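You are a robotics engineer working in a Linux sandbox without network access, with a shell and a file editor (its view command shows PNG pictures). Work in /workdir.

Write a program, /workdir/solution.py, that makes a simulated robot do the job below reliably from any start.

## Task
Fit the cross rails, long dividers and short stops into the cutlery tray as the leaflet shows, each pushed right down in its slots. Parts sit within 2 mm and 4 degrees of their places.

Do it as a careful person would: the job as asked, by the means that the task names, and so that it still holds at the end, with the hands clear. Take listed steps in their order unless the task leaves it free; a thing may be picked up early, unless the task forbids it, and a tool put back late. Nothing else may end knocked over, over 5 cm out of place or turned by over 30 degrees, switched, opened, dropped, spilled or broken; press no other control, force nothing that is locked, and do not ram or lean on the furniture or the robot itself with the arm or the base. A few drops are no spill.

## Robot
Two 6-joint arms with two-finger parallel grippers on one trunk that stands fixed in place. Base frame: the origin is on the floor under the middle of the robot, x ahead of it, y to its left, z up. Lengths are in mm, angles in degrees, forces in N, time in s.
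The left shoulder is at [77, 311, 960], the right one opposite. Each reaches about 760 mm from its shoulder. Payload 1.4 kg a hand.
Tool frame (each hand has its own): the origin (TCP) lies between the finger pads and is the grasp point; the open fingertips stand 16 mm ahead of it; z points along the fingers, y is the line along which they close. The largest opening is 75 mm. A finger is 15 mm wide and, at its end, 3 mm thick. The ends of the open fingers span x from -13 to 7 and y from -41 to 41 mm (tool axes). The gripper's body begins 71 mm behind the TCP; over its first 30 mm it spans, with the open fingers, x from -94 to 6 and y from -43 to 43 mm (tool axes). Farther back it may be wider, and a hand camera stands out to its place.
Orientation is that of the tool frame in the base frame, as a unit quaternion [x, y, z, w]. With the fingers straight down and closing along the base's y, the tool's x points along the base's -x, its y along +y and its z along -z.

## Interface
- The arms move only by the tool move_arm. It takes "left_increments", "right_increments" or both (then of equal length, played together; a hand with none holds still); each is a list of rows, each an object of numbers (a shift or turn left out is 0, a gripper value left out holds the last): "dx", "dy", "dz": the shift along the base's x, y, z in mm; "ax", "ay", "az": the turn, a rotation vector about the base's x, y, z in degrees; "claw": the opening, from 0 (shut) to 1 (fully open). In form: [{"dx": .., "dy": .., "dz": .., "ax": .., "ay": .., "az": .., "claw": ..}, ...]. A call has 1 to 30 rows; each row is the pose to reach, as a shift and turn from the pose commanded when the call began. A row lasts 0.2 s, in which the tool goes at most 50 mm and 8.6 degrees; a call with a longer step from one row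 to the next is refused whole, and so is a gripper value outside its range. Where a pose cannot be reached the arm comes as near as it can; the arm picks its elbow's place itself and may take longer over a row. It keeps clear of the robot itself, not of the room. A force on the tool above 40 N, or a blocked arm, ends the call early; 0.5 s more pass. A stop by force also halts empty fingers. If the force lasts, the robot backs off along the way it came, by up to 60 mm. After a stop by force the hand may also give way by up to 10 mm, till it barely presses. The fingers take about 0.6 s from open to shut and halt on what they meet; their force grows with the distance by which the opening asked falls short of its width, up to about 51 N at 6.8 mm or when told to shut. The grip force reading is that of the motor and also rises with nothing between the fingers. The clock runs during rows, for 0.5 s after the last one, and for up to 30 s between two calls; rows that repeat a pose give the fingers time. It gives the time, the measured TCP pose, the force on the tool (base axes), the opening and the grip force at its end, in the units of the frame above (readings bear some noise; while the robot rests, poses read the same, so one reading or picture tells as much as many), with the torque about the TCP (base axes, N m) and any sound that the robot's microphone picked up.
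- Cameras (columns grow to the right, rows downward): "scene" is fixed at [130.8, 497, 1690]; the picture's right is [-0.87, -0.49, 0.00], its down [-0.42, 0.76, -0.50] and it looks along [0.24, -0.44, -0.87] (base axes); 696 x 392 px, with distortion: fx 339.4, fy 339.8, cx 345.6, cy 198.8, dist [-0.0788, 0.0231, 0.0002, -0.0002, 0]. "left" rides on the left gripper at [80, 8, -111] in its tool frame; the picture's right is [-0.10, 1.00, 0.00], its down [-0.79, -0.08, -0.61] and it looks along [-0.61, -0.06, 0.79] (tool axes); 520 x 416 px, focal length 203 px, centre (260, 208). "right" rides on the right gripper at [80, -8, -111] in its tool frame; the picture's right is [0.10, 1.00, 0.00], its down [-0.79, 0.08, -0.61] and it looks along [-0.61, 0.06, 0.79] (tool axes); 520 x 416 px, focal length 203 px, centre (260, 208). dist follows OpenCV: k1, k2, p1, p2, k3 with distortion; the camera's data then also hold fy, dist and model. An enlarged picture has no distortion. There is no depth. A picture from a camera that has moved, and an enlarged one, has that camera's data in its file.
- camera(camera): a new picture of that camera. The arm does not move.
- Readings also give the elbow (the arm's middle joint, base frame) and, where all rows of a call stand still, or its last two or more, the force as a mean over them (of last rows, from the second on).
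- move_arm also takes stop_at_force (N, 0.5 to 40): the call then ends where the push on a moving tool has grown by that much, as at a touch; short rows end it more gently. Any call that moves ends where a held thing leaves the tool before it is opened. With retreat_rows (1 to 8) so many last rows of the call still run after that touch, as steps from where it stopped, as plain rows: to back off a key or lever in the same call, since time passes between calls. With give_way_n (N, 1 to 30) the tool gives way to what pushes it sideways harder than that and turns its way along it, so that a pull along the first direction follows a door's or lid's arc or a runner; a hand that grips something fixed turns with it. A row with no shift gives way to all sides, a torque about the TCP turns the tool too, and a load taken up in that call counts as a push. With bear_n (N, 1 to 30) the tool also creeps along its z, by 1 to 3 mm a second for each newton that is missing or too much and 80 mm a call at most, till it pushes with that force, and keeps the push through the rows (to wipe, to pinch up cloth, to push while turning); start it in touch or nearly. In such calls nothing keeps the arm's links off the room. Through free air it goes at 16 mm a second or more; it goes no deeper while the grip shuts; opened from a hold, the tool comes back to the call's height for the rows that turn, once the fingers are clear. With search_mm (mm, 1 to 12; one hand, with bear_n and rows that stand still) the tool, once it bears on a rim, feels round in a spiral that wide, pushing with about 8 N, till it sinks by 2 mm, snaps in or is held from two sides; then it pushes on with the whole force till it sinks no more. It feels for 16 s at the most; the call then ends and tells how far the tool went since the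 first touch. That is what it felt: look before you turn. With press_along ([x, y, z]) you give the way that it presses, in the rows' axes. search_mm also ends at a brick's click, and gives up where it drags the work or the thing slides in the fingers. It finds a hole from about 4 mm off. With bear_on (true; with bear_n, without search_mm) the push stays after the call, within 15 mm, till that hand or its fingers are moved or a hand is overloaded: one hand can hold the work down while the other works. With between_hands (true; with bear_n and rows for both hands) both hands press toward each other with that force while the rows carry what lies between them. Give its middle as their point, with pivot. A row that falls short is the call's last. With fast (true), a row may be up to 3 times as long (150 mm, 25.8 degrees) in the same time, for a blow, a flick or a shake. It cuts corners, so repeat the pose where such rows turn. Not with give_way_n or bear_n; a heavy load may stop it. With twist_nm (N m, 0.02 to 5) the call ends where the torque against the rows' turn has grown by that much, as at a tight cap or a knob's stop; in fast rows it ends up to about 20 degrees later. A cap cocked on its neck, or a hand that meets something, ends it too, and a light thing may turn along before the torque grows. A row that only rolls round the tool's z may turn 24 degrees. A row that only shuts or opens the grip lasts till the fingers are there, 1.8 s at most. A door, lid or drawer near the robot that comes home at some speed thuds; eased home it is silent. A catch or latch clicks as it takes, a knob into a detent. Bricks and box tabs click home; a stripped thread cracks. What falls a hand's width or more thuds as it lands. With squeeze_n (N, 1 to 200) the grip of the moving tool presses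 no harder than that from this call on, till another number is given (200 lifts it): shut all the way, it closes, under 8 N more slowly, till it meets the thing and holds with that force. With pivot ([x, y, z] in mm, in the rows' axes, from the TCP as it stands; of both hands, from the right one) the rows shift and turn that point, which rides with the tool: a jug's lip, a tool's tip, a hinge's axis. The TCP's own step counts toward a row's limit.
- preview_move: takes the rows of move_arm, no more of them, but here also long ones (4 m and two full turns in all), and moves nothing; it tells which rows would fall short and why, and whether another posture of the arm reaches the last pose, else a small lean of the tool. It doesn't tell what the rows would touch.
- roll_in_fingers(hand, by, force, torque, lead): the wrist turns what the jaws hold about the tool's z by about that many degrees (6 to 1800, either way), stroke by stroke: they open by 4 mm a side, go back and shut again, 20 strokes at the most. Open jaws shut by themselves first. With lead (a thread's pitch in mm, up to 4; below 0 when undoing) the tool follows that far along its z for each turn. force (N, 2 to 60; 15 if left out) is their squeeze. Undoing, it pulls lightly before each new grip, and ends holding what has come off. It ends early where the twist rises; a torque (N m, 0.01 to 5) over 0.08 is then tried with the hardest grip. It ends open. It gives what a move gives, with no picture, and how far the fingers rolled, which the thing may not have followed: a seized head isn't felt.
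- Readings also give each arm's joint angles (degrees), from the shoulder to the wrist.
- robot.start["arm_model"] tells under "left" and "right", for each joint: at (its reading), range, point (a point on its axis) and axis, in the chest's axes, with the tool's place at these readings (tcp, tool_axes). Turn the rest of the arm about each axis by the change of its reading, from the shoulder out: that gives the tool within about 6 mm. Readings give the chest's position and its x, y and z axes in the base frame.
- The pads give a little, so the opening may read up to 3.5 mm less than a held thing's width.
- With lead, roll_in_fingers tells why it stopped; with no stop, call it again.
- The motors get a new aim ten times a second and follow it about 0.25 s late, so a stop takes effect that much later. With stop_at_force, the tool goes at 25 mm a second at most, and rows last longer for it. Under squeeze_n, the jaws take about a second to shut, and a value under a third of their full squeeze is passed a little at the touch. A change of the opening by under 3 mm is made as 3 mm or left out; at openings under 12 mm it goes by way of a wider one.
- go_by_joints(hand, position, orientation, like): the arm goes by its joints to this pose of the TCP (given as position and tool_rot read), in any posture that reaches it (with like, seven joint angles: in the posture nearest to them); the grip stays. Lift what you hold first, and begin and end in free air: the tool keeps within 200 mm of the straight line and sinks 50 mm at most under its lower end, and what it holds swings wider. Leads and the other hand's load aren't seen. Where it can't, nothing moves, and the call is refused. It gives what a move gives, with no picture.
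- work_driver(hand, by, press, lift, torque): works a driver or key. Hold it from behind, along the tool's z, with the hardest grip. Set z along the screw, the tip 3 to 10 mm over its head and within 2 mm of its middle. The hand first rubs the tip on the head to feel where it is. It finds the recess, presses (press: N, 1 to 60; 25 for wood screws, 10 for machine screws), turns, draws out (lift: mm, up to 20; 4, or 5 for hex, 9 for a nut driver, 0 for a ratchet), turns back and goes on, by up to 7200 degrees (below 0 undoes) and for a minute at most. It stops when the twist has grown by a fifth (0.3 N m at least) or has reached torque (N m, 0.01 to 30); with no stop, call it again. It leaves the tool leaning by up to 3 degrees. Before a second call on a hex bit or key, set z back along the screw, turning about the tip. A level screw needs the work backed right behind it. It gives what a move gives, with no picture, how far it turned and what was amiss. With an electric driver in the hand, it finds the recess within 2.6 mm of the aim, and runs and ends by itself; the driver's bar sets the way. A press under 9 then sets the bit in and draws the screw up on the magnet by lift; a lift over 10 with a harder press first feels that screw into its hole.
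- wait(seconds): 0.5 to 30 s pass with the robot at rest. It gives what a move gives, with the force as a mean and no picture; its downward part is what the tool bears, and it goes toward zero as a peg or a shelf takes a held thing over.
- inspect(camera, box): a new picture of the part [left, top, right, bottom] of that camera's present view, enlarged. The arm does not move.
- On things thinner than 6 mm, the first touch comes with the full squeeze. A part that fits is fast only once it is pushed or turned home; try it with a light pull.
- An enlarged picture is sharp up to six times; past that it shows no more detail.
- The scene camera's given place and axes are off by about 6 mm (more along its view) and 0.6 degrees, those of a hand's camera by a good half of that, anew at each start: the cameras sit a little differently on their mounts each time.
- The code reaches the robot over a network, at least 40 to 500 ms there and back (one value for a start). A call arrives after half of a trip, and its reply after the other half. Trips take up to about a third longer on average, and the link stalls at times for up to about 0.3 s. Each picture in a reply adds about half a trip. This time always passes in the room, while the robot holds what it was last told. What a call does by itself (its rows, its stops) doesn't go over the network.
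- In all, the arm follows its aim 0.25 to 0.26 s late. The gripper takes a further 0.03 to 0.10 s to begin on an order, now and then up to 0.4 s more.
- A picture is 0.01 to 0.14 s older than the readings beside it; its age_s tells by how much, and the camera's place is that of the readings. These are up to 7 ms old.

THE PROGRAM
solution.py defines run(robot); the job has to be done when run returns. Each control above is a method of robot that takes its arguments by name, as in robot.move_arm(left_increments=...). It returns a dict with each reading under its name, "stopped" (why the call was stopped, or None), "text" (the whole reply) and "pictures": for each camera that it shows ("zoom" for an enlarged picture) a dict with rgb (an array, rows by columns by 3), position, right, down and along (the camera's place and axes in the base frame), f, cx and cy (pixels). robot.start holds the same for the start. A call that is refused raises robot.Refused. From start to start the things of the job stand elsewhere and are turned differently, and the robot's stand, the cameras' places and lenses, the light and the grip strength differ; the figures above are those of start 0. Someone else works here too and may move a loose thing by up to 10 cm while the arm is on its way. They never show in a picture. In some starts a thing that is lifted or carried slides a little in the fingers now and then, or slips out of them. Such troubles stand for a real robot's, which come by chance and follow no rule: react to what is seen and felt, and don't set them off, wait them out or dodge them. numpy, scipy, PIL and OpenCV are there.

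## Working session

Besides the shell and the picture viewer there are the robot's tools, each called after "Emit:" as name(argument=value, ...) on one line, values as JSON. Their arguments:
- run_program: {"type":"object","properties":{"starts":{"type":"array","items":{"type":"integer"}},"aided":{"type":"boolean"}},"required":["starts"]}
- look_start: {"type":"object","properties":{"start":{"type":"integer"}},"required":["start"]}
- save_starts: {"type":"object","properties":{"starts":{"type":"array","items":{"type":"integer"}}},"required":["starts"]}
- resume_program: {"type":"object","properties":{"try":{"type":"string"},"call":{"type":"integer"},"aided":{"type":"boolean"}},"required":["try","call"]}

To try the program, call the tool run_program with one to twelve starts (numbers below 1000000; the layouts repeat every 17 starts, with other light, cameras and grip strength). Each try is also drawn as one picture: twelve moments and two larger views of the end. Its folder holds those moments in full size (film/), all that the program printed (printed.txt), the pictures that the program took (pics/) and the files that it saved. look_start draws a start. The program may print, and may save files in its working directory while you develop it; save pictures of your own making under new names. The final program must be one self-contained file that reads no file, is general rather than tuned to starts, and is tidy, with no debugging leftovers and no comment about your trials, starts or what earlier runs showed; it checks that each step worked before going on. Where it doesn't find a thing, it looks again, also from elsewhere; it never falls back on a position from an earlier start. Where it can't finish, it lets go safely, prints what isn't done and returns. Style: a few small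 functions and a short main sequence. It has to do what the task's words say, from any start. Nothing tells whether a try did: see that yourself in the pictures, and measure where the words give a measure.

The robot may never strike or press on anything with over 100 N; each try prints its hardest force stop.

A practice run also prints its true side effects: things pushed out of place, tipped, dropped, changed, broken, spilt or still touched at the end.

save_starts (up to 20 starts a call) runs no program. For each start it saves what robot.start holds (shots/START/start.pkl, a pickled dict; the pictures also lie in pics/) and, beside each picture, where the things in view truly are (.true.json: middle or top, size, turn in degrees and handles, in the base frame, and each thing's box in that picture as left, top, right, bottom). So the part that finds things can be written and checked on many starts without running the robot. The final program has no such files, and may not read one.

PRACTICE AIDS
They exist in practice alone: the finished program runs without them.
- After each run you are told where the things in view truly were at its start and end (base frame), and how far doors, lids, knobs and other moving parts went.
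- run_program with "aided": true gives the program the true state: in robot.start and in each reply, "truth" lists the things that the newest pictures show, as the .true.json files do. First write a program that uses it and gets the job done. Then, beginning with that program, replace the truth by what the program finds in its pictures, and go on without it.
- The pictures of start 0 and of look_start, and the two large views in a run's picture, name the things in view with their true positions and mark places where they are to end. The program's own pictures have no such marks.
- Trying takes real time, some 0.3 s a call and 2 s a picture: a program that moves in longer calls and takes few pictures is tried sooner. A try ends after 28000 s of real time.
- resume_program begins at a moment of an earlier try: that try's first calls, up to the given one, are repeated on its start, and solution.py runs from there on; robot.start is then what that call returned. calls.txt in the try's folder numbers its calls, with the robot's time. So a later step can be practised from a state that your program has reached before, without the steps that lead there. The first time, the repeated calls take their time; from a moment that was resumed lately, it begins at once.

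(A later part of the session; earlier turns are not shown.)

```bash
cd /workdir/dev; cat src/a_geometry.py src/b_vision.py
```

```text
"""Fits the cross rails, long dividers and short stops into the cutlery tray."""
from collections import namedtuple
from itertools import product

import cv2
import numpy as np
from scipy.ndimage import maximum_filter
from scipy.optimize import least_squares, linear_sum_assignment
from scipy.spatial import cKDTree
from scipy.spatial.transform import Rotation

TABLE_Z, FOOT_Z = 740, 744
TABLE_COLOUR = (120, 123, 127)
WOOD = ((225, 190, 120), (130, 98, 54))
FELT = (160, 172, 168)
RED = ((200, 110, 70), (105, 48, 28))
BROWN = ((118, 76, 60), (62, 37, 27))
RAIL_X, STOP_X, DIVIDER_Y = (-90, -10), (50, 95), (51.5, 0, -51.5)


def pose(position=(0, 0, 0), turn=(0, 0, 0)):
    matrix = np.eye(4)
    matrix[:3, :3] = Rotation.from_rotvec(turn, degrees=True).as_matrix()
    matrix[:3, 3] = position
    return matrix


def twist(matrix):
    return np.r_[matrix[:3, 3], Rotation.from_matrix(matrix[:3, :3]).as_rotvec(degrees=True)]


def apply(matrix, points):
    return np.asarray(points, float) @ matrix[:3, :3].T + matrix[:3, 3]


def yaw(place):
    return np.degrees(np.arctan2(place[1, 0], place[0, 0]))


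def on_table(place):
    return pose((*place[:2, 3], TABLE_Z), (0, 0, yaw(place)))


def raised(place, height):
    return pose((0, 0, height)) @ place


def corners(xs, ys, zs):
    return np.stack(np.meshgrid(xs, ys, zs), -1).reshape(-1, 3).astype(float)


def unit(vectors):
    return vectors / (np.linalg.norm(vectors, axis=-1, keepdims=True) + 1e-12)


inv = np.linalg.inv
HALF_TURN = pose(turn=(0, 0, 180))
WAYS_ROUND = (np.eye(4), HALF_TURN)


class Trouble(Exception):
    """A step did not work."""


class Shape:
    """A block with cuts, as boxes and as points along its edges. The origin is the middle of its foot."""

    def __init__(self, name, size, cuts, colours, spacing):
        self.name, self.size, self.colours = name, np.array(size, float), colours
        x, y, z = self.size
        block = np.array([(-x / 2, x / 2), (-y / 2, y / 2), (0, z)])
        cuts = np.sort(np.array(cuts, float), axis=2).clip(block[:, :1], block[:, 1:])
        grid = [np.unique(np.r_[block[a], cuts[:, a].ravel()]) for a in range(3)]
        middles = np.stack(np.meshgrid(*[(g[1:] + g[:-1]) / 2 for g in grid], indexing='ij'), -1)[..., None, :]
        solid = ~((middles > cuts[:, :, 0]) & (middles < cuts[:, :, 1])).all(-1).any(-1)
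        self.boxes = self.merge_cells(grid, solid.copy())
        self.points, self.tangents = self.sample_edges(grid, np.pad(solid, 1).astype(int), spacing)

    @staticmethod
    def merge_cells(grid, solid):
        boxes = []
        while solid.any():
            low = np.argwhere(solid)[0]
            high = low + 1
            for axis in np.eye(3, dtype=int):
                while (high + axis <= solid.shape).all() and solid[tuple(map(slice, low, high + axis))].all():
                    high = high + axis
            solid[tuple(map(slice, low, high))] = False
            boxes.append([[grid[a][corner[a]] for a in range(3)] for corner in (low, high)])
        return np.array(boxes)

    @staticmethod
    def sample_edges(grid, solid, spacing):
        points, tangents = [], []
        for axis in range(3):
            b, c = [a for a in range(3) if a != axis]
            cells = np.moveaxis(solid, axis, -1)
            odd = (cells[1:, 1:] + cells[:-1, 1:] + cells[1:, :-1] + cells[:-1, :-1]) % 2
            for i, j in np.argwhere(odd.any(-1)):
                for low, high in grid[axis][np.flatnonzero(np.diff(odd[i, j]))].reshape(-1, 2):
                    for along in np.linspace(low + 1.5, high - 1.5, max(3, int((high - low) / spacing))):
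                        point = np.zeros(3)
                        point[[axis, b, c]] = along, grid[b][i], grid[c][j]
                        points.append(point)
                        tangents.append(np.eye(3)[axis])
        return np.array(points), np.array(tangents)


def span(middle, width):
    return middle - width / 2, middle + width / 2


TRAY = Shape('tray', (300, 220, 56),
             [((-140, 140), (-100, 100), (6, 56))]
             + [(span(x, 10.8), (-104, 104), (6, 56)) for x in RAIL_X]
             + [(span(x, 6.8), (-106, 106), (44, 56)) for x in STOP_X]
             + [((-144, 144), span(y, 6.8), (6, 56)) for y in DIVIDER_Y], WOOD, 6)
RAIL = Shape('cross rail', (207, 10, 22), [(span(x, 6.8), (-5, 5), (11, 22)) for x in DIVIDER_Y], RED, 4)
DIVIDER = Shape('long divider', (287, 6, 50),
                [(span(x, 10.8), (-3, 3), (0, 11)) for x in RAIL_X]
                + [(span(x, 6.8), (-3, 3), (38, 50)) for x in STOP_X], WOOD, 5)
STOP = Shape('short stop', (56, 6, 50), [((s * 22, s * 28), (-3, 3), (0, 38)) for s in (1, -1)], BROWN, 2.5)
SEATS = {RAIL: [pose((x, 0, 6), (0, 0, 90)) for x in RAIL_X],
         DIVIDER: [pose((0, y, 6)) for y in DIVIDER_Y],
         STOP: [pose((x, y, 6), (0, 0, 90)) for x, y in ((95, 77.25), (50, 25.75), (95, -25.75), (50, -77.25))]}


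class Thing:
    def __init__(self, shape, place):
        self.shape, self.pose = shape, place

    @property
    def points(self):
        return apply(self.pose, self.shape.points)


def clearance(points, things):
    """The least distance from the points to the things; below 0 inside."""
    least = 25
    for thing in things:
        local = apply(inv(thing.pose), points)
        local = local[(np.abs(local - (0, 0, thing.shape.size[2] / 2)) < thing.shape.size / 2 + 25).all(1)][:, None]
        if len(local):
            beyond = np.maximum(thing.shape.boxes[:, 0] - local, local - thing.shape.boxes[:, 1])
            least = min(least, (np.linalg.norm(beyond.clip(0), axis=2) + beyond.max(2).clip(None, 0)).min())
    return least
class View:
    """A picture with its lens; eye is the pose of the camera (x right, y down, z ahead)."""

    def __init__(self, picture, eye):
        self.rgb, self.eye = picture['rgb'].astype(np.float32), eye
        self.soft = np.log(cv2.GaussianBlur(self.rgb, (0, 0), 1.3) + 15)
        self.focal, self.centre = picture['f'], np.array([picture['cx'], picture['cy']]) - 0.5
        self.size = np.array(self.rgb.shape[1::-1])
        self.free = np.ones(self.rgb.shape[:2], np.uint8)
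        self.glare = cv2.erode(self.rgb[..., 1], np.ones((3, 3))) > 240

    def project(self, points):
        local = apply(inv(self.eye), points)
        return local[..., :2] / np.maximum(local[..., 2:], 1) * self.focal + self.centre

    def index(self, pixels):
        return tuple(np.moveaxis(np.clip(pixels + 0.5, 0, self.size - 1).astype(int), -1, 0)[::-1])

    def inside(self, pixels):
        return ((pixels > 3) & (pixels < self.size - 4)).all(-1) & (self.free[self.index(pixels)] > 0)

    def exposure(self):
        """How much brighter than usual the grey table looks."""
        grey = (self.soft[..., 0] - self.soft[..., 2] < 0.12) & (self.rgb[..., 1] > 70) & (self.free > 0)
        return np.median(np.r_[self.rgb[grey, 1], TABLE_COLOUR[1]]) / TABLE_COLOUR[1]

    def shows(self, thing):
        return self.inside(self.project(thing.points)).mean()

    def hide(self, lumps):
        """Leave out what lies behind these convex lumps of the robot."""
        for lump in lumps:
            lump = lump[apply(inv(self.eye), lump)[:, 2] > 25]
            if len(lump) > 2:
                hull = cv2.convexHull(self.project(lump).astype(np.int32))
                cv2.fillConvexPoly(self.free, hull, 0)
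                cv2.polylines(self.free, [hull], True, 0, 5)
        return self


Edges = namedtuple('Edges', 'view points normals steps weights')
# Shadows change the brightness but not the hue, so a step in hue counts three times.
TINT = 3 * np.eye(3) - 2 / 3


def sample(image, pixels):
    pixels = pixels.astype(np.float32)
    return cv2.remap(image, pixels[..., 0], pixels[..., 1], cv2.INTER_LINEAR, borderMode=cv2.BORDER_REPLICATE)


def cast(origin, targets, things):
    """For rays through the targets: how far they get (1 at the target) and the colour that they meet."""
    reach = np.full(len(targets), np.inf)
    colour = np.tile(np.array(TABLE_COLOUR, float), (len(targets), 1))
    for thing in things:
        back = inv(thing.pose)
        start = apply(back, origin)
        rays = apply(back, targets) - start + 1e-9
        ends = ((thing.shape.boxes - start)[:, :, :, None] / rays.T).astype(np.float32)
        entries, leave = np.minimum(ends[:, 0], ends[:, 1]), np.maximum(ends[:, 0], ends[:, 1]).min(1)
        enter = entries.max(1)
        enter = np.where((enter < leave) & (enter > 0), enter, np.inf)
        first, index = enter.argmin(0), np.arange(len(targets))
        distance = enter[first, index]
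        top = np.abs(thing.pose[2, entries[first, :, index].argmax(1)]) > 0.7
        shade = np.where(top[:, None], *thing.shape.colours)
        if thing.shape is TRAY:
            shade[top & (start[2] + np.minimum(distance, 9) * rays[:, 2] < 7)] = FELT
        nearer = distance < reach
        reach[nearer], colour[nearer] = distance[nearer], shade[nearer]
    return reach, colour


def visible_edges(view, movers, things):
    """Edge points of the movers that the view shows, their normals in the picture and the colour step across.

    Their weights favour the short edges, which alone tell where a long part lies lengthwise."""
    points = np.vstack([m.points for m in movers])
    tangents = np.vstack([m.shape.tangents @ m.pose[:3, :3].T for m in movers])
    origin = view.eye[:3, 3]
    keep = view.inside(view.project(points)) & (np.abs((unit(points - origin) * tangents).sum(1)) < 0.97)
    points, tangents = points[keep], tangents[keep]
    distance = np.linalg.norm(points - origin, axis=1)
    keep = cast(origin, points, things)[0] > 1 - 0.5 / distance
    points, tangents, distance = points[keep], tangents[keep], distance[keep]
    aside = unit(np.cross(tangents, points - origin)) * np.maximum(0.6, 1.2 * distance / view.focal)[:, None]
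    step = np.log(cast(origin, points + aside, things)[1] / cast(origin, points - aside, things)[1]) @ TINT
    keep = np.linalg.norm(step, axis=1) > 0.3
    points, tangents, aside, step = points[keep], tangents[keep], aside[keep], step[keep]
    pixels = view.project(points)
    normals = unit(view.project(points + 0.1 * tangents) - pixels)[:, ::-1] * (1, -1)
    normals *= np.sign(((view.project(points + aside) - pixels) * normals).sum(1, keepdims=True))
    lengthwise = np.abs(tangents @ movers[0].pose[:3, 0]) > 0.7
    weights = (np.where(lengthwise, lengthwise.sum(), (~lengthwise).sum()) + 10) ** -0.5
    return Edges(view, points, normals, unit(step) @ TINT, weights)


def find_edges(view, pixels, normals, steps, reach):
    """How far along each normal the expected colour step lies, and how clear it is (0 to 1)."""
    offsets = np.arange(-reach - 2, reach + 2.01, 0.5)
    line = pixels[:, None] + offsets[:, None] * normals[:, None]
    along = (normals[:, ::-1] * (1, -1))[:, None]
    colours = sum(sample(view.rgb, line + shift * along) for shift in (-1.5, 0, 1.5)) / 3
    rise = colours[:, 4:] + colours[:, 3:-1] - colours[:, 1:-3] - colours[:, :-4]
    level = colours.mean(1, keepdims=True) + 15
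    rise = (rise / level * steps[:, None]).sum(-1)
    before, here, after = rise[:, :-2], rise[:, 1:-1], rise[:, 2:]
    offsets = offsets[3:-3]
    clear = np.where((here >= before) & (here > after), np.clip(here / 0.5, 0, 2), 0)
    best = (np.sqrt(clear) * np.exp(-(offsets / (reach + 1)) ** 2)).argmax(1)
    before, here, after, clear = (a[np.arange(len(best)), best] for a in (before, here, after, clear))
    fraction = np.clip((before - after) / (2 * np.minimum(before - 2 * here + after, -1e-9)), -1, 1)
    return offsets[best] + 0.5 * fraction, np.clip(clear * 1.3 - 0.3, 0, 1)


def fit_edges(edges, frame, start, spread, reaches=(5, 3, 2)):
    """The share of the edges that fit, and the motion that lays them on the pictures'.

    It is sought from start on; start and its likely error, spread, are shifts and turns in the given frame."""
    state, prior = np.array(start, float), np.diag(1 / np.array(spread, float) ** 2)
    nudges = [frame @ pose(*np.split(0.01 * e, 2)) @ inv(frame) for e in np.eye(6)]
    for reach in reaches:
        slopes, gaps, clear, counts = [], [], [], []
        for view, points, normals, steps, weights in edges:
            points = apply(frame @ pose(state[:3], state[3:]) @ inv(frame), points)
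            pixels = view.project(points)
            gap, weight = find_edges(view, pixels, normals, steps, reach)
            slopes.append(np.transpose([((view.project(apply(n, points)) - pixels) * normals).sum(1) / 0.01 for n in nudges]))
            gaps.append(gap)
            clear.append(weight * view.inside(pixels))
            counts.append(weights * np.where(view.glare[view.index(pixels)], 0.1, 1))
        slopes, gaps, clear = np.vstack(slopes), np.concatenate(gaps), np.concatenate(clear)
        change = np.zeros(6)
        for scale in np.geomspace(reach, max(0.5, reach / 5), 6):
            weight = clear / (1 + ((gaps - slopes @ change) / scale) ** 2) ** 2 / (2 * scale) ** 2
            normal = (slopes.T * weight) @ slopes + prior
            change = np.linalg.solve(normal, (slopes.T * weight) @ gaps - prior @ (state - start))
        state += change
    fits = (np.abs(gaps - slopes @ change) < 1.2) & (clear > 0.1)
    return np.average(fits, weights=np.concatenate(counts)), frame @ pose(state[:3], state[3:]) @ inv(frame)


def likely_starts(edges, frame, reach, stride, count=4):
    """The shifts and turns of a lattice in the given frame at which the edges come closest to the pictures'."""
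    lattice = np.stack(np.meshgrid(*[np.arange(-round(r / s), round(r / s) + 1) * s for r, s in zip(reach, stride)], indexing='ij'), -1)
    starts = lattice.reshape(-1, 6)
    turns = Rotation.from_rotvec(starts[:, 3:], degrees=True).as_matrix()
    score = np.zeros(len(starts))
    for view, points, normals, steps, weights in edges:
        chosen = np.searchsorted(weights.cumsum(), np.linspace(0, 0.999, min(160, len(points))) * weights.sum())
        pixels = view.project(apply(frame, apply(inv(frame), points[chosen]) @ turns.transpose(0, 2, 1) + starts[:, None, :3]))
        aside = 1.7 * normals[chosen]
        rise = ((sample(view.soft, pixels + aside) - sample(view.soft, pixels - aside)) * steps[chosen]).sum(-1)
        score += (np.clip(rise, -0.1, 0.35) * view.inside(pixels)).mean(1) * weights.sum()
    peaks = np.flatnonzero(score == maximum_filter(score.reshape(lattice.shape[:-1]), 3).ravel())
    return list(starts[peaks[np.argsort(-score[peaks])[:count]]])


def match(views, movers, things, frame, spread, reach=None, stride=None, loyalty=0.05):
    """The share of the movers' edges that fit the views, and the motion that takes the movers there.

    A place that the search of the lattice finds must fit better by loyalty than the one near the present pose."""
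    edges = [edge for edge in (visible_edges(view, movers, things) for view in views) if len(edge.points) > 3]
    if sum(len(edge.points) for edge in edges) < 15:
        return 0.0, np.eye(4)
    starts = [np.zeros(6)] + (likely_starts(edges, frame, reach, stride) if np.any(reach) else [])
    fits = [fit_edges(edges, frame, start, spread) for start in starts]
    return max(fits, key=lambda fit: fit[0] + loyalty * (fit is fits[0]))
```

```bash
cd /workdir/dev; cat src/b_wsearch.py src/c_arm.py src/d_cell.py
```

```text
GRID = 3
GROUND = np.stack(np.meshgrid(np.arange(90, 900, GRID), np.arange(-750, 750, GRID)), -1)
Fit = namedtuple('Fit', 'share pose')


def best_fit(fits):
    return max(fits, key=lambda fit: fit.share, default=Fit(0, None))


def colour_map(views, height, colours, near):
    """How much like one of these colours each spot of a level plane looks; near views count most."""
    points = np.dstack([GROUND, np.full(GROUND.shape[:2], height)])
    total, count = 0, 0.1
    for view in views:
        pixels = view.project(points)
        seen = view.inside(pixels) / (1 + (np.linalg.norm(points - view.eye[:3, 3], axis=-1) / near) ** 6)
        difference = np.log(sample(view.rgb, pixels) + 15)[:, :, None] - np.log(np.minimum(np.multiply(colours, view.exposure()), 255) + 15)
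        light = difference.mean(-1, keepdims=True)
        likeness = np.exp(-(((difference - light) / 0.15) ** 2).sum(-1) - (light[..., 0] / 0.5) ** 2).max(-1)
        total, count = total + likeness * seen, count + seen
    return (total / count).astype(np.float32)


def pattern_mean(image, points, turn):
    """The map's mean over a pattern of points, for each place of the pattern at this turn."""
    cells = np.round(apply(pose(turn=(0, 0, turn)), points)[:, :2] / GRID).astype(int)
    half = np.abs(cells).max(0)
    kernel = np.zeros(2 * half[::-1] + 1, np.float32)
    np.add.at(kernel, tuple((cells + half).T[::-1]), 1 / len(cells))
    return cv2.filter2D(image, -1, kernel, borderType=cv2.BORDER_CONSTANT)


def within(place, half_sides):
    """The spots of the map that lie in a rectangle round this pose."""
    return (np.abs((GROUND - place[:2, 3]) @ place[:2, :2]) < half_sides).all(-1)


def best_places(score, turns, z, apart, count):
    """The poses at the highest peaks of the maps score(turn), some way apart lengthwise or across."""
    maps = np.array([score(turn) for turn in turns])
    best, places = maps.max(0), []
    while len(places) < count and best.max() > 0.05:
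        i, j = np.unravel_index(best.argmax(), best.shape)
        places.append(pose((*GROUND[i, j], z), (0, 0, turns[maps[:, i, j].argmax()])))
        debug('peak', score=best.max(), at=twist(places[-1])[[0, 1, 5]])
        best[within(places[-1], apart)] = 0
    return places


def tray_places(view):
    """Where a wooden rim surrounds felt."""
    rim = cv2.dilate(colour_map([view], TABLE_Z + 56, WOOD, 900), np.ones((5, 5)))
    felt = colour_map([view], TABLE_Z + 6, [FELT], 900)
    ring = TRAY.points[TRAY.points[:, 2] == 56]
    floor = corners(np.linspace(-110, 110, 23), np.linspace(-70, 70, 15), 0)
    walls = [ring[ring[:, axis] * sign >= TRAY.size[axis] / 2 - 10] for axis, sign in product((0, 1), (1, -1))]

    def score(turn):
        return np.prod([pattern_mean(rim, wall, turn) + 0.1 for wall in walls], 0) ** 0.5 * pattern_mean(felt, floor, turn)

    return best_places(score, np.arange(-90, 90, 4), TABLE_Z, 25, 4)


def locate_tray(view):
    """The tray's pose as this view alone has it, or None."""
    def fitted(place):
        tray = Thing(TRAY, place)
        for reach in ((12, 12, 30, 0, 0, 4), (6, 6, 15, 0, 0, 2), None):
            share, motion = match([view], [tray], [tray], raised(tray.pose, 40), (6, 6, 12, 3, 3, 3), reach, (3, 3, 15, 1, 1, 2))
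            tray.pose = motion @ tray.pose
        debug('tray', view, [tray], [tray], share=share, shown=view.shows(tray), at=twist(tray.pose))
        return Fit(share * (view.shows(tray) > 0.75), tray.pose)

    best = best_fit(map(fitted, tray_places(view)))
    return best_fit([best, fitted(best.pose @ HALF_TURN)]).pose if best.share > 0.72 else None


def part_places(views, shape, tray):
    """Where a bar of this shape's length and colour stands, clear of the tray."""
    length, width, height = shape.size
    top, side = colour_map(views, FOOT_Z + height, shape.colours[:1], 330), colour_map(views, FOOT_Z + 0.6 * height, shape.colours, 330)
    image = np.sqrt(top * side) * ~within(tray.pose, TRAY.size[:2] / 2 + 3)
    bar, flanks = (corners(np.arange(-length / 2, length / 2), ys, 0) for ys in ((0,), (-width / 2 - 9, width / 2 + 9)))
    ends = corners(np.outer((-1, 1), length / 2 + np.arange(4, 15)).ravel(), 0, 0)

    def score(turn):
        return pattern_mean(image, bar, turn) - pattern_mean(image, flanks, turn) - 0.4 * pattern_mean(image, ends, turn)

    return best_places(score, np.arange(-90, 90, 400 / length), FOOT_Z, (0.7 * length, 12), 8)
JOINTS = [0, 1, 3, 4, 5, 6]
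STIFFNESS = np.radians([80, 80, 80, 12, 10, 10]) * 1000
FULL_OPENING = 75
DOWN = pose(turn=(0, 180, 0))
FINGER_OUTLINE = [((7.3, 20.8, -49), (7.1, 6.4, -14.2)), ((7.1, 6.4, -14.2), (6.9, 1.9, 12)),
                  ((6.9, 1.9, 12), (5, 0.7, 15.4)), ((-2.6, -0.6, 16), (-30.2, 0.2, -15.7))]


FINGER_Z, FINGER_BACK, FINGER_THICK = (-70, -46, -35, -15, 16), (-94, -94, -58, -31, -4), (28, 22, 16, 6.5, 3)
FINGER = [corners(np.linspace(np.interp(z, FINGER_Z, FINGER_BACK), 7, 9), (0, np.interp(z, FINGER_Z, FINGER_THICK)), z)
          for z in np.linspace(16, -70, 17)]
PALM = corners(np.linspace(-94, 6, 6), np.linspace(-43, 43, 6), (-71, -101))
WRIST = corners((-75, -13), (-31, 31), (-101, -170))
CAMERA = corners((70, 83, 96), np.linspace(-20, 20, 5), (-104, -132))
JOINT = corners((-40, 40), (-40, 40), (-40, 40))


def hand_lumps(opening):
    """The hand as convex lumps, in the tool's frame."""
    pieces = [np.vstack(FINGER[first:first + 5]) + (0, opening / 2, 0) for first in range(0, 16, 4)]
    return [piece * (1, sign, 1) for piece in pieces for sign in (1, -1)] + [PALM, WRIST, CAMERA]


def hand_pose(position, heading, lean=0):
    """Fingers down, leaning forward along the heading; the camera is behind them."""
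    return pose(position, (0, 0, heading)) @ pose(turn=(0, -lean, 0)) @ DOWN


def gap(first, second):
    """Shift and turn from one pose to another, in the base's axes."""
    turn = Rotation.from_matrix(second[:3, :3] @ first[:3, :3].T).as_rotvec(degrees=True)
    return np.r_[second[:3, 3] - first[:3, 3], turn]


def nudged(place, step):
    """The pose shifted, and turned about its own origin, in the base's axes."""
    moved = pose(turn=step[3:]) @ place
    moved[:3, 3] = place[:3, 3] + step[:3]
    return moved


def frame_of(position, axes):
    place = pose(position)
    place[:3, :3] = Rotation.from_matrix(np.transpose(axes)).as_matrix()
    return place


class Arm:
    """Joint angles and aims are as the motors read them; tool poses are true ones, as far as the camera has shown.

    offsets and base come from the calibration; fix corrects what is left at the place where the hand now works."""

    def __init__(self, robot, side):
        self.robot, self.side = robot, side
        model = {key: np.array(value) for key, value in robot.start['arm_model'][side].items()}
        self.zero, self.limits = model['at'][JOINTS], model['range'][JOINTS]
        self.pivots, self.axes = model['point'][JOINTS] + robot.start['chest position'], unit(model['axis'][JOINTS])
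        self.rest = frame_of(model['tcp'] + robot.start['chest position'], model['tool_axes'])
        self.sign = np.sign(self.pivots[0, 1])
        self.offsets, self.base, self.fix, self.sag = np.zeros(6), np.eye(4), np.eye(4), np.zeros(6)
        self.held, self.hold = None, None
        self.read(robot.start)
        self.aim = self.reading
        self.lens = robot.start['pictures'][side]
        self.mount = inv(self.tool) @ frame_of(self.lens['position'], [self.lens[key] for key in ('right', 'down', 'along')])
        self.finger_share = 0.5

    def chain(self, joints):
        """The tool's pose, its Jacobian (per radian) and a point on each joint's axis."""
        turns = Rotation.from_rotvec(self.axes * (joints - self.zero)[:, None], degrees=True).as_matrix()
        link, step, pivots, axes = np.eye(4), np.eye(4), np.zeros((6, 3)), np.zeros((6, 3))
        for i, turn in enumerate(turns):
            pivots[i], axes[i] = apply(link, self.pivots[i]), link[:3, :3] @ self.axes[i]
            step[:3, :3], step[:3, 3] = turn, self.pivots[i] - turn @ self.pivots[i]
            link = link @ step
        tool = link @ self.rest
        return tool, np.vstack([np.cross(axes, tool[:3, 3] - pivots).T, axes.T]), pivots

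    def inverse(self, tool, joints, limits):
        weights = np.array([1, 1, 1, 200, 200, 200.0])
        for _ in range(40):
            reached, jacobian, _ = self.chain(joints)
            miss = gap(reached, tool)
            miss = np.r_[miss[:3], np.radians(miss[3:])] * weights
            if np.linalg.norm(miss) < 0.02:
                break
            jacobian = jacobian * weights[:, None]
            step = np.degrees(jacobian.T @ np.linalg.solve(jacobian @ jacobian.T + 100 * np.eye(6), miss))
            joints = np.clip(joints + step * min(1, 20 / np.abs(step).max()), *limits.T)
        return joints, np.linalg.norm(miss)

    def solve(self, tool, seed=None, margin=2):
        """The joint angles for a true pose, and by how much they miss it."""
        seed = self.joints if seed is None else seed
        limits = self.limits + self.offsets[:, None] + (margin, -margin)
        joints, miss = self.inverse(inv(self.fix @ self.base) @ tool, seed + self.offsets, limits)
        return joints - self.offsets, miss

    def tool_at(self, joints):
        return self.fix @ self.base @ self.chain(joints + self.offsets)[0]

    @property
    def tool(self):
        return self.tool_at(self.joints)

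    @property
    def eye(self):
        return self.tool @ self.mount

    def lumps(self, joints=None):
        """The hand and the arm's links as convex lumps."""
        joints = self.joints if joints is None else joints
        tool, pivots = self.tool_at(joints), self.chain(joints)[2]
        links = [np.vstack([JOINT + point for point in np.linspace(pivots[i], pivots[i + 1], 4)]) for i in (1, 2, 3)]
        return [apply(tool, lump) for lump in hand_lumps(self.opening)] + links

    def read(self, reply):
        self.reading = pose(reply[self.side + '_position'])
        self.reading[:3, :3] = Rotation.from_quat(reply[self.side + '_tool_rot']).as_matrix()
        angles = np.array(reply[self.side + '_joint angles'])[JOINTS]
        self.joints = self.inverse(self.reading, angles, self.limits + (-9, 9))[0]
        self.opening = reply[self.side + '_gripper_width']
        self.force = np.array(reply[self.side + '_wrist_force'])
        self.correct(np.eye(4))

    def correct(self, motion):
        self.fix = motion @ self.fix
        if self.held:
            self.held.pose = self.tool @ self.hold

    def play(self, aims, opening=None):
        """Send aims as rows, in steps that the robot takes."""
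        steps = [self.aim]
        for aim in aims:
            start, way = steps[-1], gap(steps[-1], aim)
            count = int(max(np.linalg.norm(way[:3]) / 45, np.linalg.norm(way[3:]) / 8)) + 1
            steps += [nudged(start, way * (i + 1) / count) for i in range(count)]
        for first in range(1, len(steps), 30):
            batch = steps[first:first + 30]
            rows = [dict(zip(('dx', 'dy', 'dz', 'ax', 'ay', 'az'), gap(self.aim, aim).tolist())) for aim in batch]
            if opening is not None:
                rows[0]['claw'] = opening / FULL_OPENING
            reply = self.robot.move_arm(**{self.side + '_increments': rows})
            self.read(reply)
            if reply['stopped'] or 'out of reach' in reply['text']:
                self.aim = nudged(self.reading, self.sag)
                return
            self.aim = batch[-1]

    def line(self, start, end, speed):
        """Aims within reach that take the tool along a straight line, easing in and out."""
        first, last = (self.inverse(aim, seed, self.limits)[0] for aim, seed in ((start, self.joints), (end, self.zero)))
        way = gap(start, end)
        turn = np.linalg.norm(way[3:])
        count = int(7.5 * max(np.linalg.norm(way[:3]), 6 * turn, 3 * np.abs(last - first).max()) / speed) + 1
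        aims = []
        for share in np.arange(1, count + 1) / count:
            share = share ** 2 * (3 - 2 * share)
            aim, joints = nudged(start, share * way), first + share * (last - first)
            if turn > 120:
                aim[:3, :3] = self.chain(joints)[0][:3, :3]
            aims.append(self.chain(self.inverse(aim, joints, self.limits + (1, -1))[0])[0])
        return aims

    def aim_for(self, tool, push=np.zeros(6)):
        """The soft joints' aim must lead them for the tool to rest at this pose and exert this force and moment."""
        reading, jacobian, _ = self.chain(self.solve(tool)[0])
        lead = jacobian @ (jacobian.T @ push / STIFFNESS)
        return nudged(reading, self.sag + np.r_[np.radians(lead[:3]), lead[3:]])

    def move(self, *tools, speed=170, opening=None, pause=1):
        """Through free air."""
        aims = [self.aim]
        for tool in tools:
            aims += self.line(aims[-1], self.aim_for(tool), speed)
        self.play(aims[1:] + aims[-1:] * pause, opening)
        self.sag += 0.25 * np.clip(gap(self.reading, self.aim) - self.sag, -4, 4)

    def settle(self, tool, within=1.0, tries=4):
        """Work the soft joints' lag off, till the tool rests at this pose; gives how far from it the tool stays."""
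        goal, start, lead = self.chain(self.solve(tool)[0])[0], self.aim, np.zeros(6)
        for _ in range(tries):
            miss = gap(self.reading, goal)
            if np.linalg.norm(miss * (1, 1, 0.6, 1, 1, 2)) < within or np.abs(lead).max() == 8:
                break
            lead = np.clip(lead + 0.8 * np.clip(miss, -6, 6), -8, 8)
            self.play([nudged(start, lead)] * 2)
        return np.linalg.norm(gap(self.tool, tool)[:3])

    def grip(self, opening):
        self.play([self.aim] * 4, opening)

    def picture(self, point=None, times=1):
        """A picture from the hand's camera, enlarged round a point if one is given."""
        if point is None:
            picture = self.robot.camera(camera=self.side)['pictures'][self.side]
        else:
            lens = View(self.lens, self.eye)
            half = lens.size / times / 2
            middle = np.clip(lens.project(point), half, lens.size - half)
            box = np.r_[middle - half, middle + half].astype(int).tolist()
            picture = self.robot.inspect(camera=self.side, box=box)['pictures']['zoom']
        return View(picture, self.eye).hide(self.lumps()[:-3])

    def find_fingers(self, view):
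        """Correct the camera's mount by where it sees the open fingers, if this view shows them best so far."""
        view = View({**self.lens, 'rgb': view.rgb}, self.mount)
        points, normals = [], []
        for sign, ends in product((1, -1), FINGER_OUTLINE):
            start, end = np.add(ends, (0, self.opening / 2, 0)) * (1, sign, 1)
            points += list(np.linspace(start, end, 14)[1:-1])
            normals += [unit(view.project(end) - view.project(start))[::-1] * (-sign, sign)] * 12
        edges = [Edges(view, np.array(points), np.array(normals), np.full((len(points), 3), 0.577), np.ones(len(points)))]
        starts = likely_starts(edges, view.eye, (9, 9, 12, 0, 0, 0), (1.5, 1.5, 3, 1, 1, 1))
        share, motion = max((fit_edges(edges, view.eye, start, (3, 3, 3, 0.1, 0.1, 0.1)) for start in starts), key=lambda fit: fit[0])
        debug('fingers', share=share, moved=twist(inv(self.mount) @ inv(motion) @ self.mount))
        if share > self.finger_share:
            self.finger_share, self.mount = share, inv(motion) @ self.mount

    def calibrate(self, sightings):
        """Fit joint offsets and base to pairs of joint angles and true camera poses; gives how far each is missed."""
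        def misses(values):
            self.offsets, self.base, self.fix = values[:6], pose(values[6:9], values[9:]), np.eye(4)
            return np.array([gap(self.tool_at(joints) @ self.mount, eye) for joints, eye in sightings]) * (1, 1, 1, 5, 5, 5)

        spread = (2.5,) * 6 + (60, 60, 4, 0.4, 0.4, 8)
        values = least_squares(lambda v: np.r_[misses(v).ravel(), v / spread], np.zeros(12)).x
        return np.abs(misses(values)).max(1)
SAFE_Z = TABLE_Z + 78
# From where a hand seeks the tray (x, y toward its own side, z, heading, lean), and spots round the tray to look down on.
POSTS = ((300, 250, 1060, -25, 15), (330, 80, 1080, -20, 10), (300, 300, 1060, 10, 15), (240, 180, 1080, -45, 0))
SPOTS = ((0, -240), (0, 200), (-80, -290), (-80, 270), (60, -200), (60, 170), (0, -380), (0, 360), (-180, -100), (-180, 100))


def viewpoint(arm, target, heading, lean, distance):
    """The tool pose at which the camera has the target in the free part of its picture."""
    tool = hand_pose((0, 0, 0), heading, lean)
    return pose(target - apply(tool @ arm.mount, distance * unit(np.array([0, -0.45, 1])))) @ tool


def reachable(arm, tools):
    """Those of these poses that are in free air and well within reach, each with its joint angles."""
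    found = []
    for tool in tools:
        points = apply(tool, np.vstack(hand_lumps(FULL_OPENING)))
        if points[:, 2].min() > SAFE_Z + 30 and points[:, 0].min() > 170:
            joints, miss = arm.solve(tool, arm.zero, margin=12)
            if miss < 1:
                found.append((tool, joints))
    return found


def viewpoints(arm, target, distances):
    bearing = np.degrees(np.arctan2(*(target - arm.pivots[0])[1::-1]))
    return reachable(arm, [viewpoint(arm, target, bearing + turn, lean, distance)
                           for distance, lean, turn in product(distances, (0, 15, 30), (0, -40, 40, -80, 80))])


class Cell:
    """What is known of the tray and the parts, and the arms that look at them."""

    def __init__(self, robot):
        self.arms = [Arm(robot, side) for side in ('left', 'right')]
        self.tray, self.loose, self.done = None, [], []

    @property
    def fitted(self):
        return [self.tray] + [plan.part for plan in self.done]

    @property
    def things(self):
        return self.fitted + self.loose

    @property
    def middle(self):
        return raised(self.tray.pose, 50)[:3, 3]

    @property
    def ahead(self):
        """The tray's pose, with x away from the robot."""
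        return self.tray.pose @ WAYS_ROUND[int(self.tray.pose[0, 0] < 0)]

    def empty(self, shape):
        return [seat for seat in SEATS[shape] if not any(plan.seat is seat for plan in self.done)]

    def lacks(self, shape):
        return len(self.empty(shape)) > sum(part.shape is shape for part in self.loose)

    def other(self, arm):
        return self.arms[arm is self.arms[0]]

    def move_tray(self, motion):
        for thing in self.fitted:
            thing.pose = motion @ thing.pose

    def travel(self, arm, tool, opening=None):
        """Up, across and down."""
        points = np.vstack(hand_lumps(arm.opening) + ([apply(arm.hold, arm.held.shape.points)] if arm.held else []))
        rise, fall = (SAFE_Z - apply(end, points)[:, 2].min() for end in (arm.tool, tool))
        if rise > 5:
            arm.move(raised(arm.tool, rise), speed=120)
        arm.correct(inv(arm.fix))
        arm.move(*([raised(tool, fall)] if fall > 5 else []), tool, opening=opening, pause=2)

    def park(self, arm):
        self.travel(arm, hand_pose((270, 420 * arm.sign, TABLE_Z + 250), 0))

    def make_room(self, worker, *tools):
        """Park the idle arm if it is near the way of the working one through these poses."""
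        idle = self.other(worker)
        tree = cKDTree(np.vstack(idle.lumps()))
        joints = np.linspace(*[worker.solve(tool, worker.zero)[0] for tool in (tools[0], tools[-1])], 4)
        if min(tree.query(np.vstack(worker.lumps(q)))[0].min() for q in joints) < 80:
            self.park(idle)

    def stand_by(self, arm, part):
        """Put an empty hand where it is clear of the other arm and faces the part."""
        lumps = self.other(arm).lumps()
        tree, middle = cKDTree(np.vstack(lumps)), part.points.mean(0)

        def cost(option):
            tool, joints = option
            view = View(arm.lens, tool @ arm.mount).hide(lumps)
            sight = middle - view.eye[:3, 3]
            end_on = (unit(sight[:2]) @ part.pose[:2, 0]) ** 2
            room = tree.query(np.vstack(arm.lumps(joints)))[0].min()
            beyond = apply(inv(self.ahead) @ tool, PALM)[:, 0].max() - 150
            return (8 * (1 - view.shows(part)) + 6 * end_on + max(0, 90 - room) / 5 + max(0, beyond) / 10
                    + np.linalg.norm(sight) / 150 + np.abs(joints - arm.joints).max() / 100)

        options = reachable(arm, [viewpoint(arm, (middle + self.middle) / 2, -arm.sign * heading, lean, distance)
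                                  for heading, lean, distance in product(range(-15, 120, 15), (20, 33, 45), (290, 360, 450))])
        tool, joints = min(options or [(arm.tool, arm.joints)], key=cost)
        debug('post', tool=twist(tool)[:3], heading=yaw(tool @ DOWN), joints=joints, cost=cost((tool, joints)), options=len(options))
        if np.abs(joints - arm.joints).max() > 3:
            self.travel(arm, tool, FULL_OPENING)

    def place_eye(self, arm, view, doubt):
        """Correct the arm's pose, which is off by up to doubt degrees, by where its camera sees the tray."""
        stride, spread = np.degrees(3 / view.focal), np.array((2, 2, 2, 0.5, 0.5, 0.5)) * doubt
        lattice = (0, 0, 4 * doubt, doubt + 0.5, doubt + 0.5, doubt - 1), (1, 1, 15, stride, stride, 2.5)
        share, motion = match([view], self.fitted, self.things, view.eye, spread, *lattice)
        if share > 0.4:
            view.eye = inv(motion) @ view.eye
            share, motion = match([view], self.fitted, self.things, view.eye, spread)
            view.eye = inv(motion) @ view.eye
        debug('eye', view, self.fitted, self.things, share=share, moved=gap(arm.tool, view.eye @ inv(arm.mount)))
        if share > 0.68:
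            arm.correct(view.eye @ inv(arm.eye))
        view.eye = arm.eye
        return share > 0.68

    def follow_tray(self, arm, view):
        """As place_eye, for an arm at rest in free air: a shift along the table counts as the tray's."""
        fix = arm.fix
        if not self.place_eye(arm, view, 2):
            return False
        shift = on_table(fix @ inv(arm.fix) @ self.tray.pose) @ inv(self.tray.pose)
        self.move_tray(shift)
        arm.correct(shift)
        view.eye = arm.eye
        return True

    def seek_tray(self, arm):
        """Look far round its last place for a tray that was moved."""
        view = arm.picture().hide(self.other(arm).lumps())
        share, motion = match([view], self.fitted, self.things, self.tray.pose, (4, 4, 2, 0.5, 0.5, 1),
                              (105, 105, 0, 0, 0, 20), (5, 5, 1, 1, 1, 2.5))
        debug('seek', share=share, moved=twist(inv(self.tray.pose) @ motion @ self.tray.pose))
        if share > 0.6:
            self.move_tray(on_table(motion @ self.tray.pose) @ inv(self.tray.pose))

    def observe(self, arm, part):
        """An enlarged view of a part and the tray from an empty hand, as a list that is empty if the tray is not in it."""
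        middle = apply(part.pose, (0, 0, part.shape.size[2] / 3))
        times = 1.28 * np.linalg.norm(arm.eye[:3, 3] - middle) / (part.shape.size[0] / 2 + 100)
        view = arm.picture(middle, max(1.2, times)).hide(self.other(arm).lumps())
        if self.follow_tray(arm, view):
            return [view]
        self.seek_tray(arm)
        return [view] if self.follow_tray(arm, view) else []

    def see_part(self, part, views, frame, spread, *lattice):
        """Move the part to where the views show it; gives the share of its edges that fit."""
        share, motion = match(views, [part], self.things, frame, spread, *lattice)
        before = part.pose
        if share > 0.3:
            part.pose = motion @ part.pose
            share, motion = match(views, [part], self.things, frame, np.array(spread) / 3)
        part.pose = motion @ part.pose if share > 0.4 else before
        for view in views:
            debug('part', view, [part], self.things, share=share, moved=twist(inv(frame) @ part.pose @ inv(before) @ frame))
        return share
```

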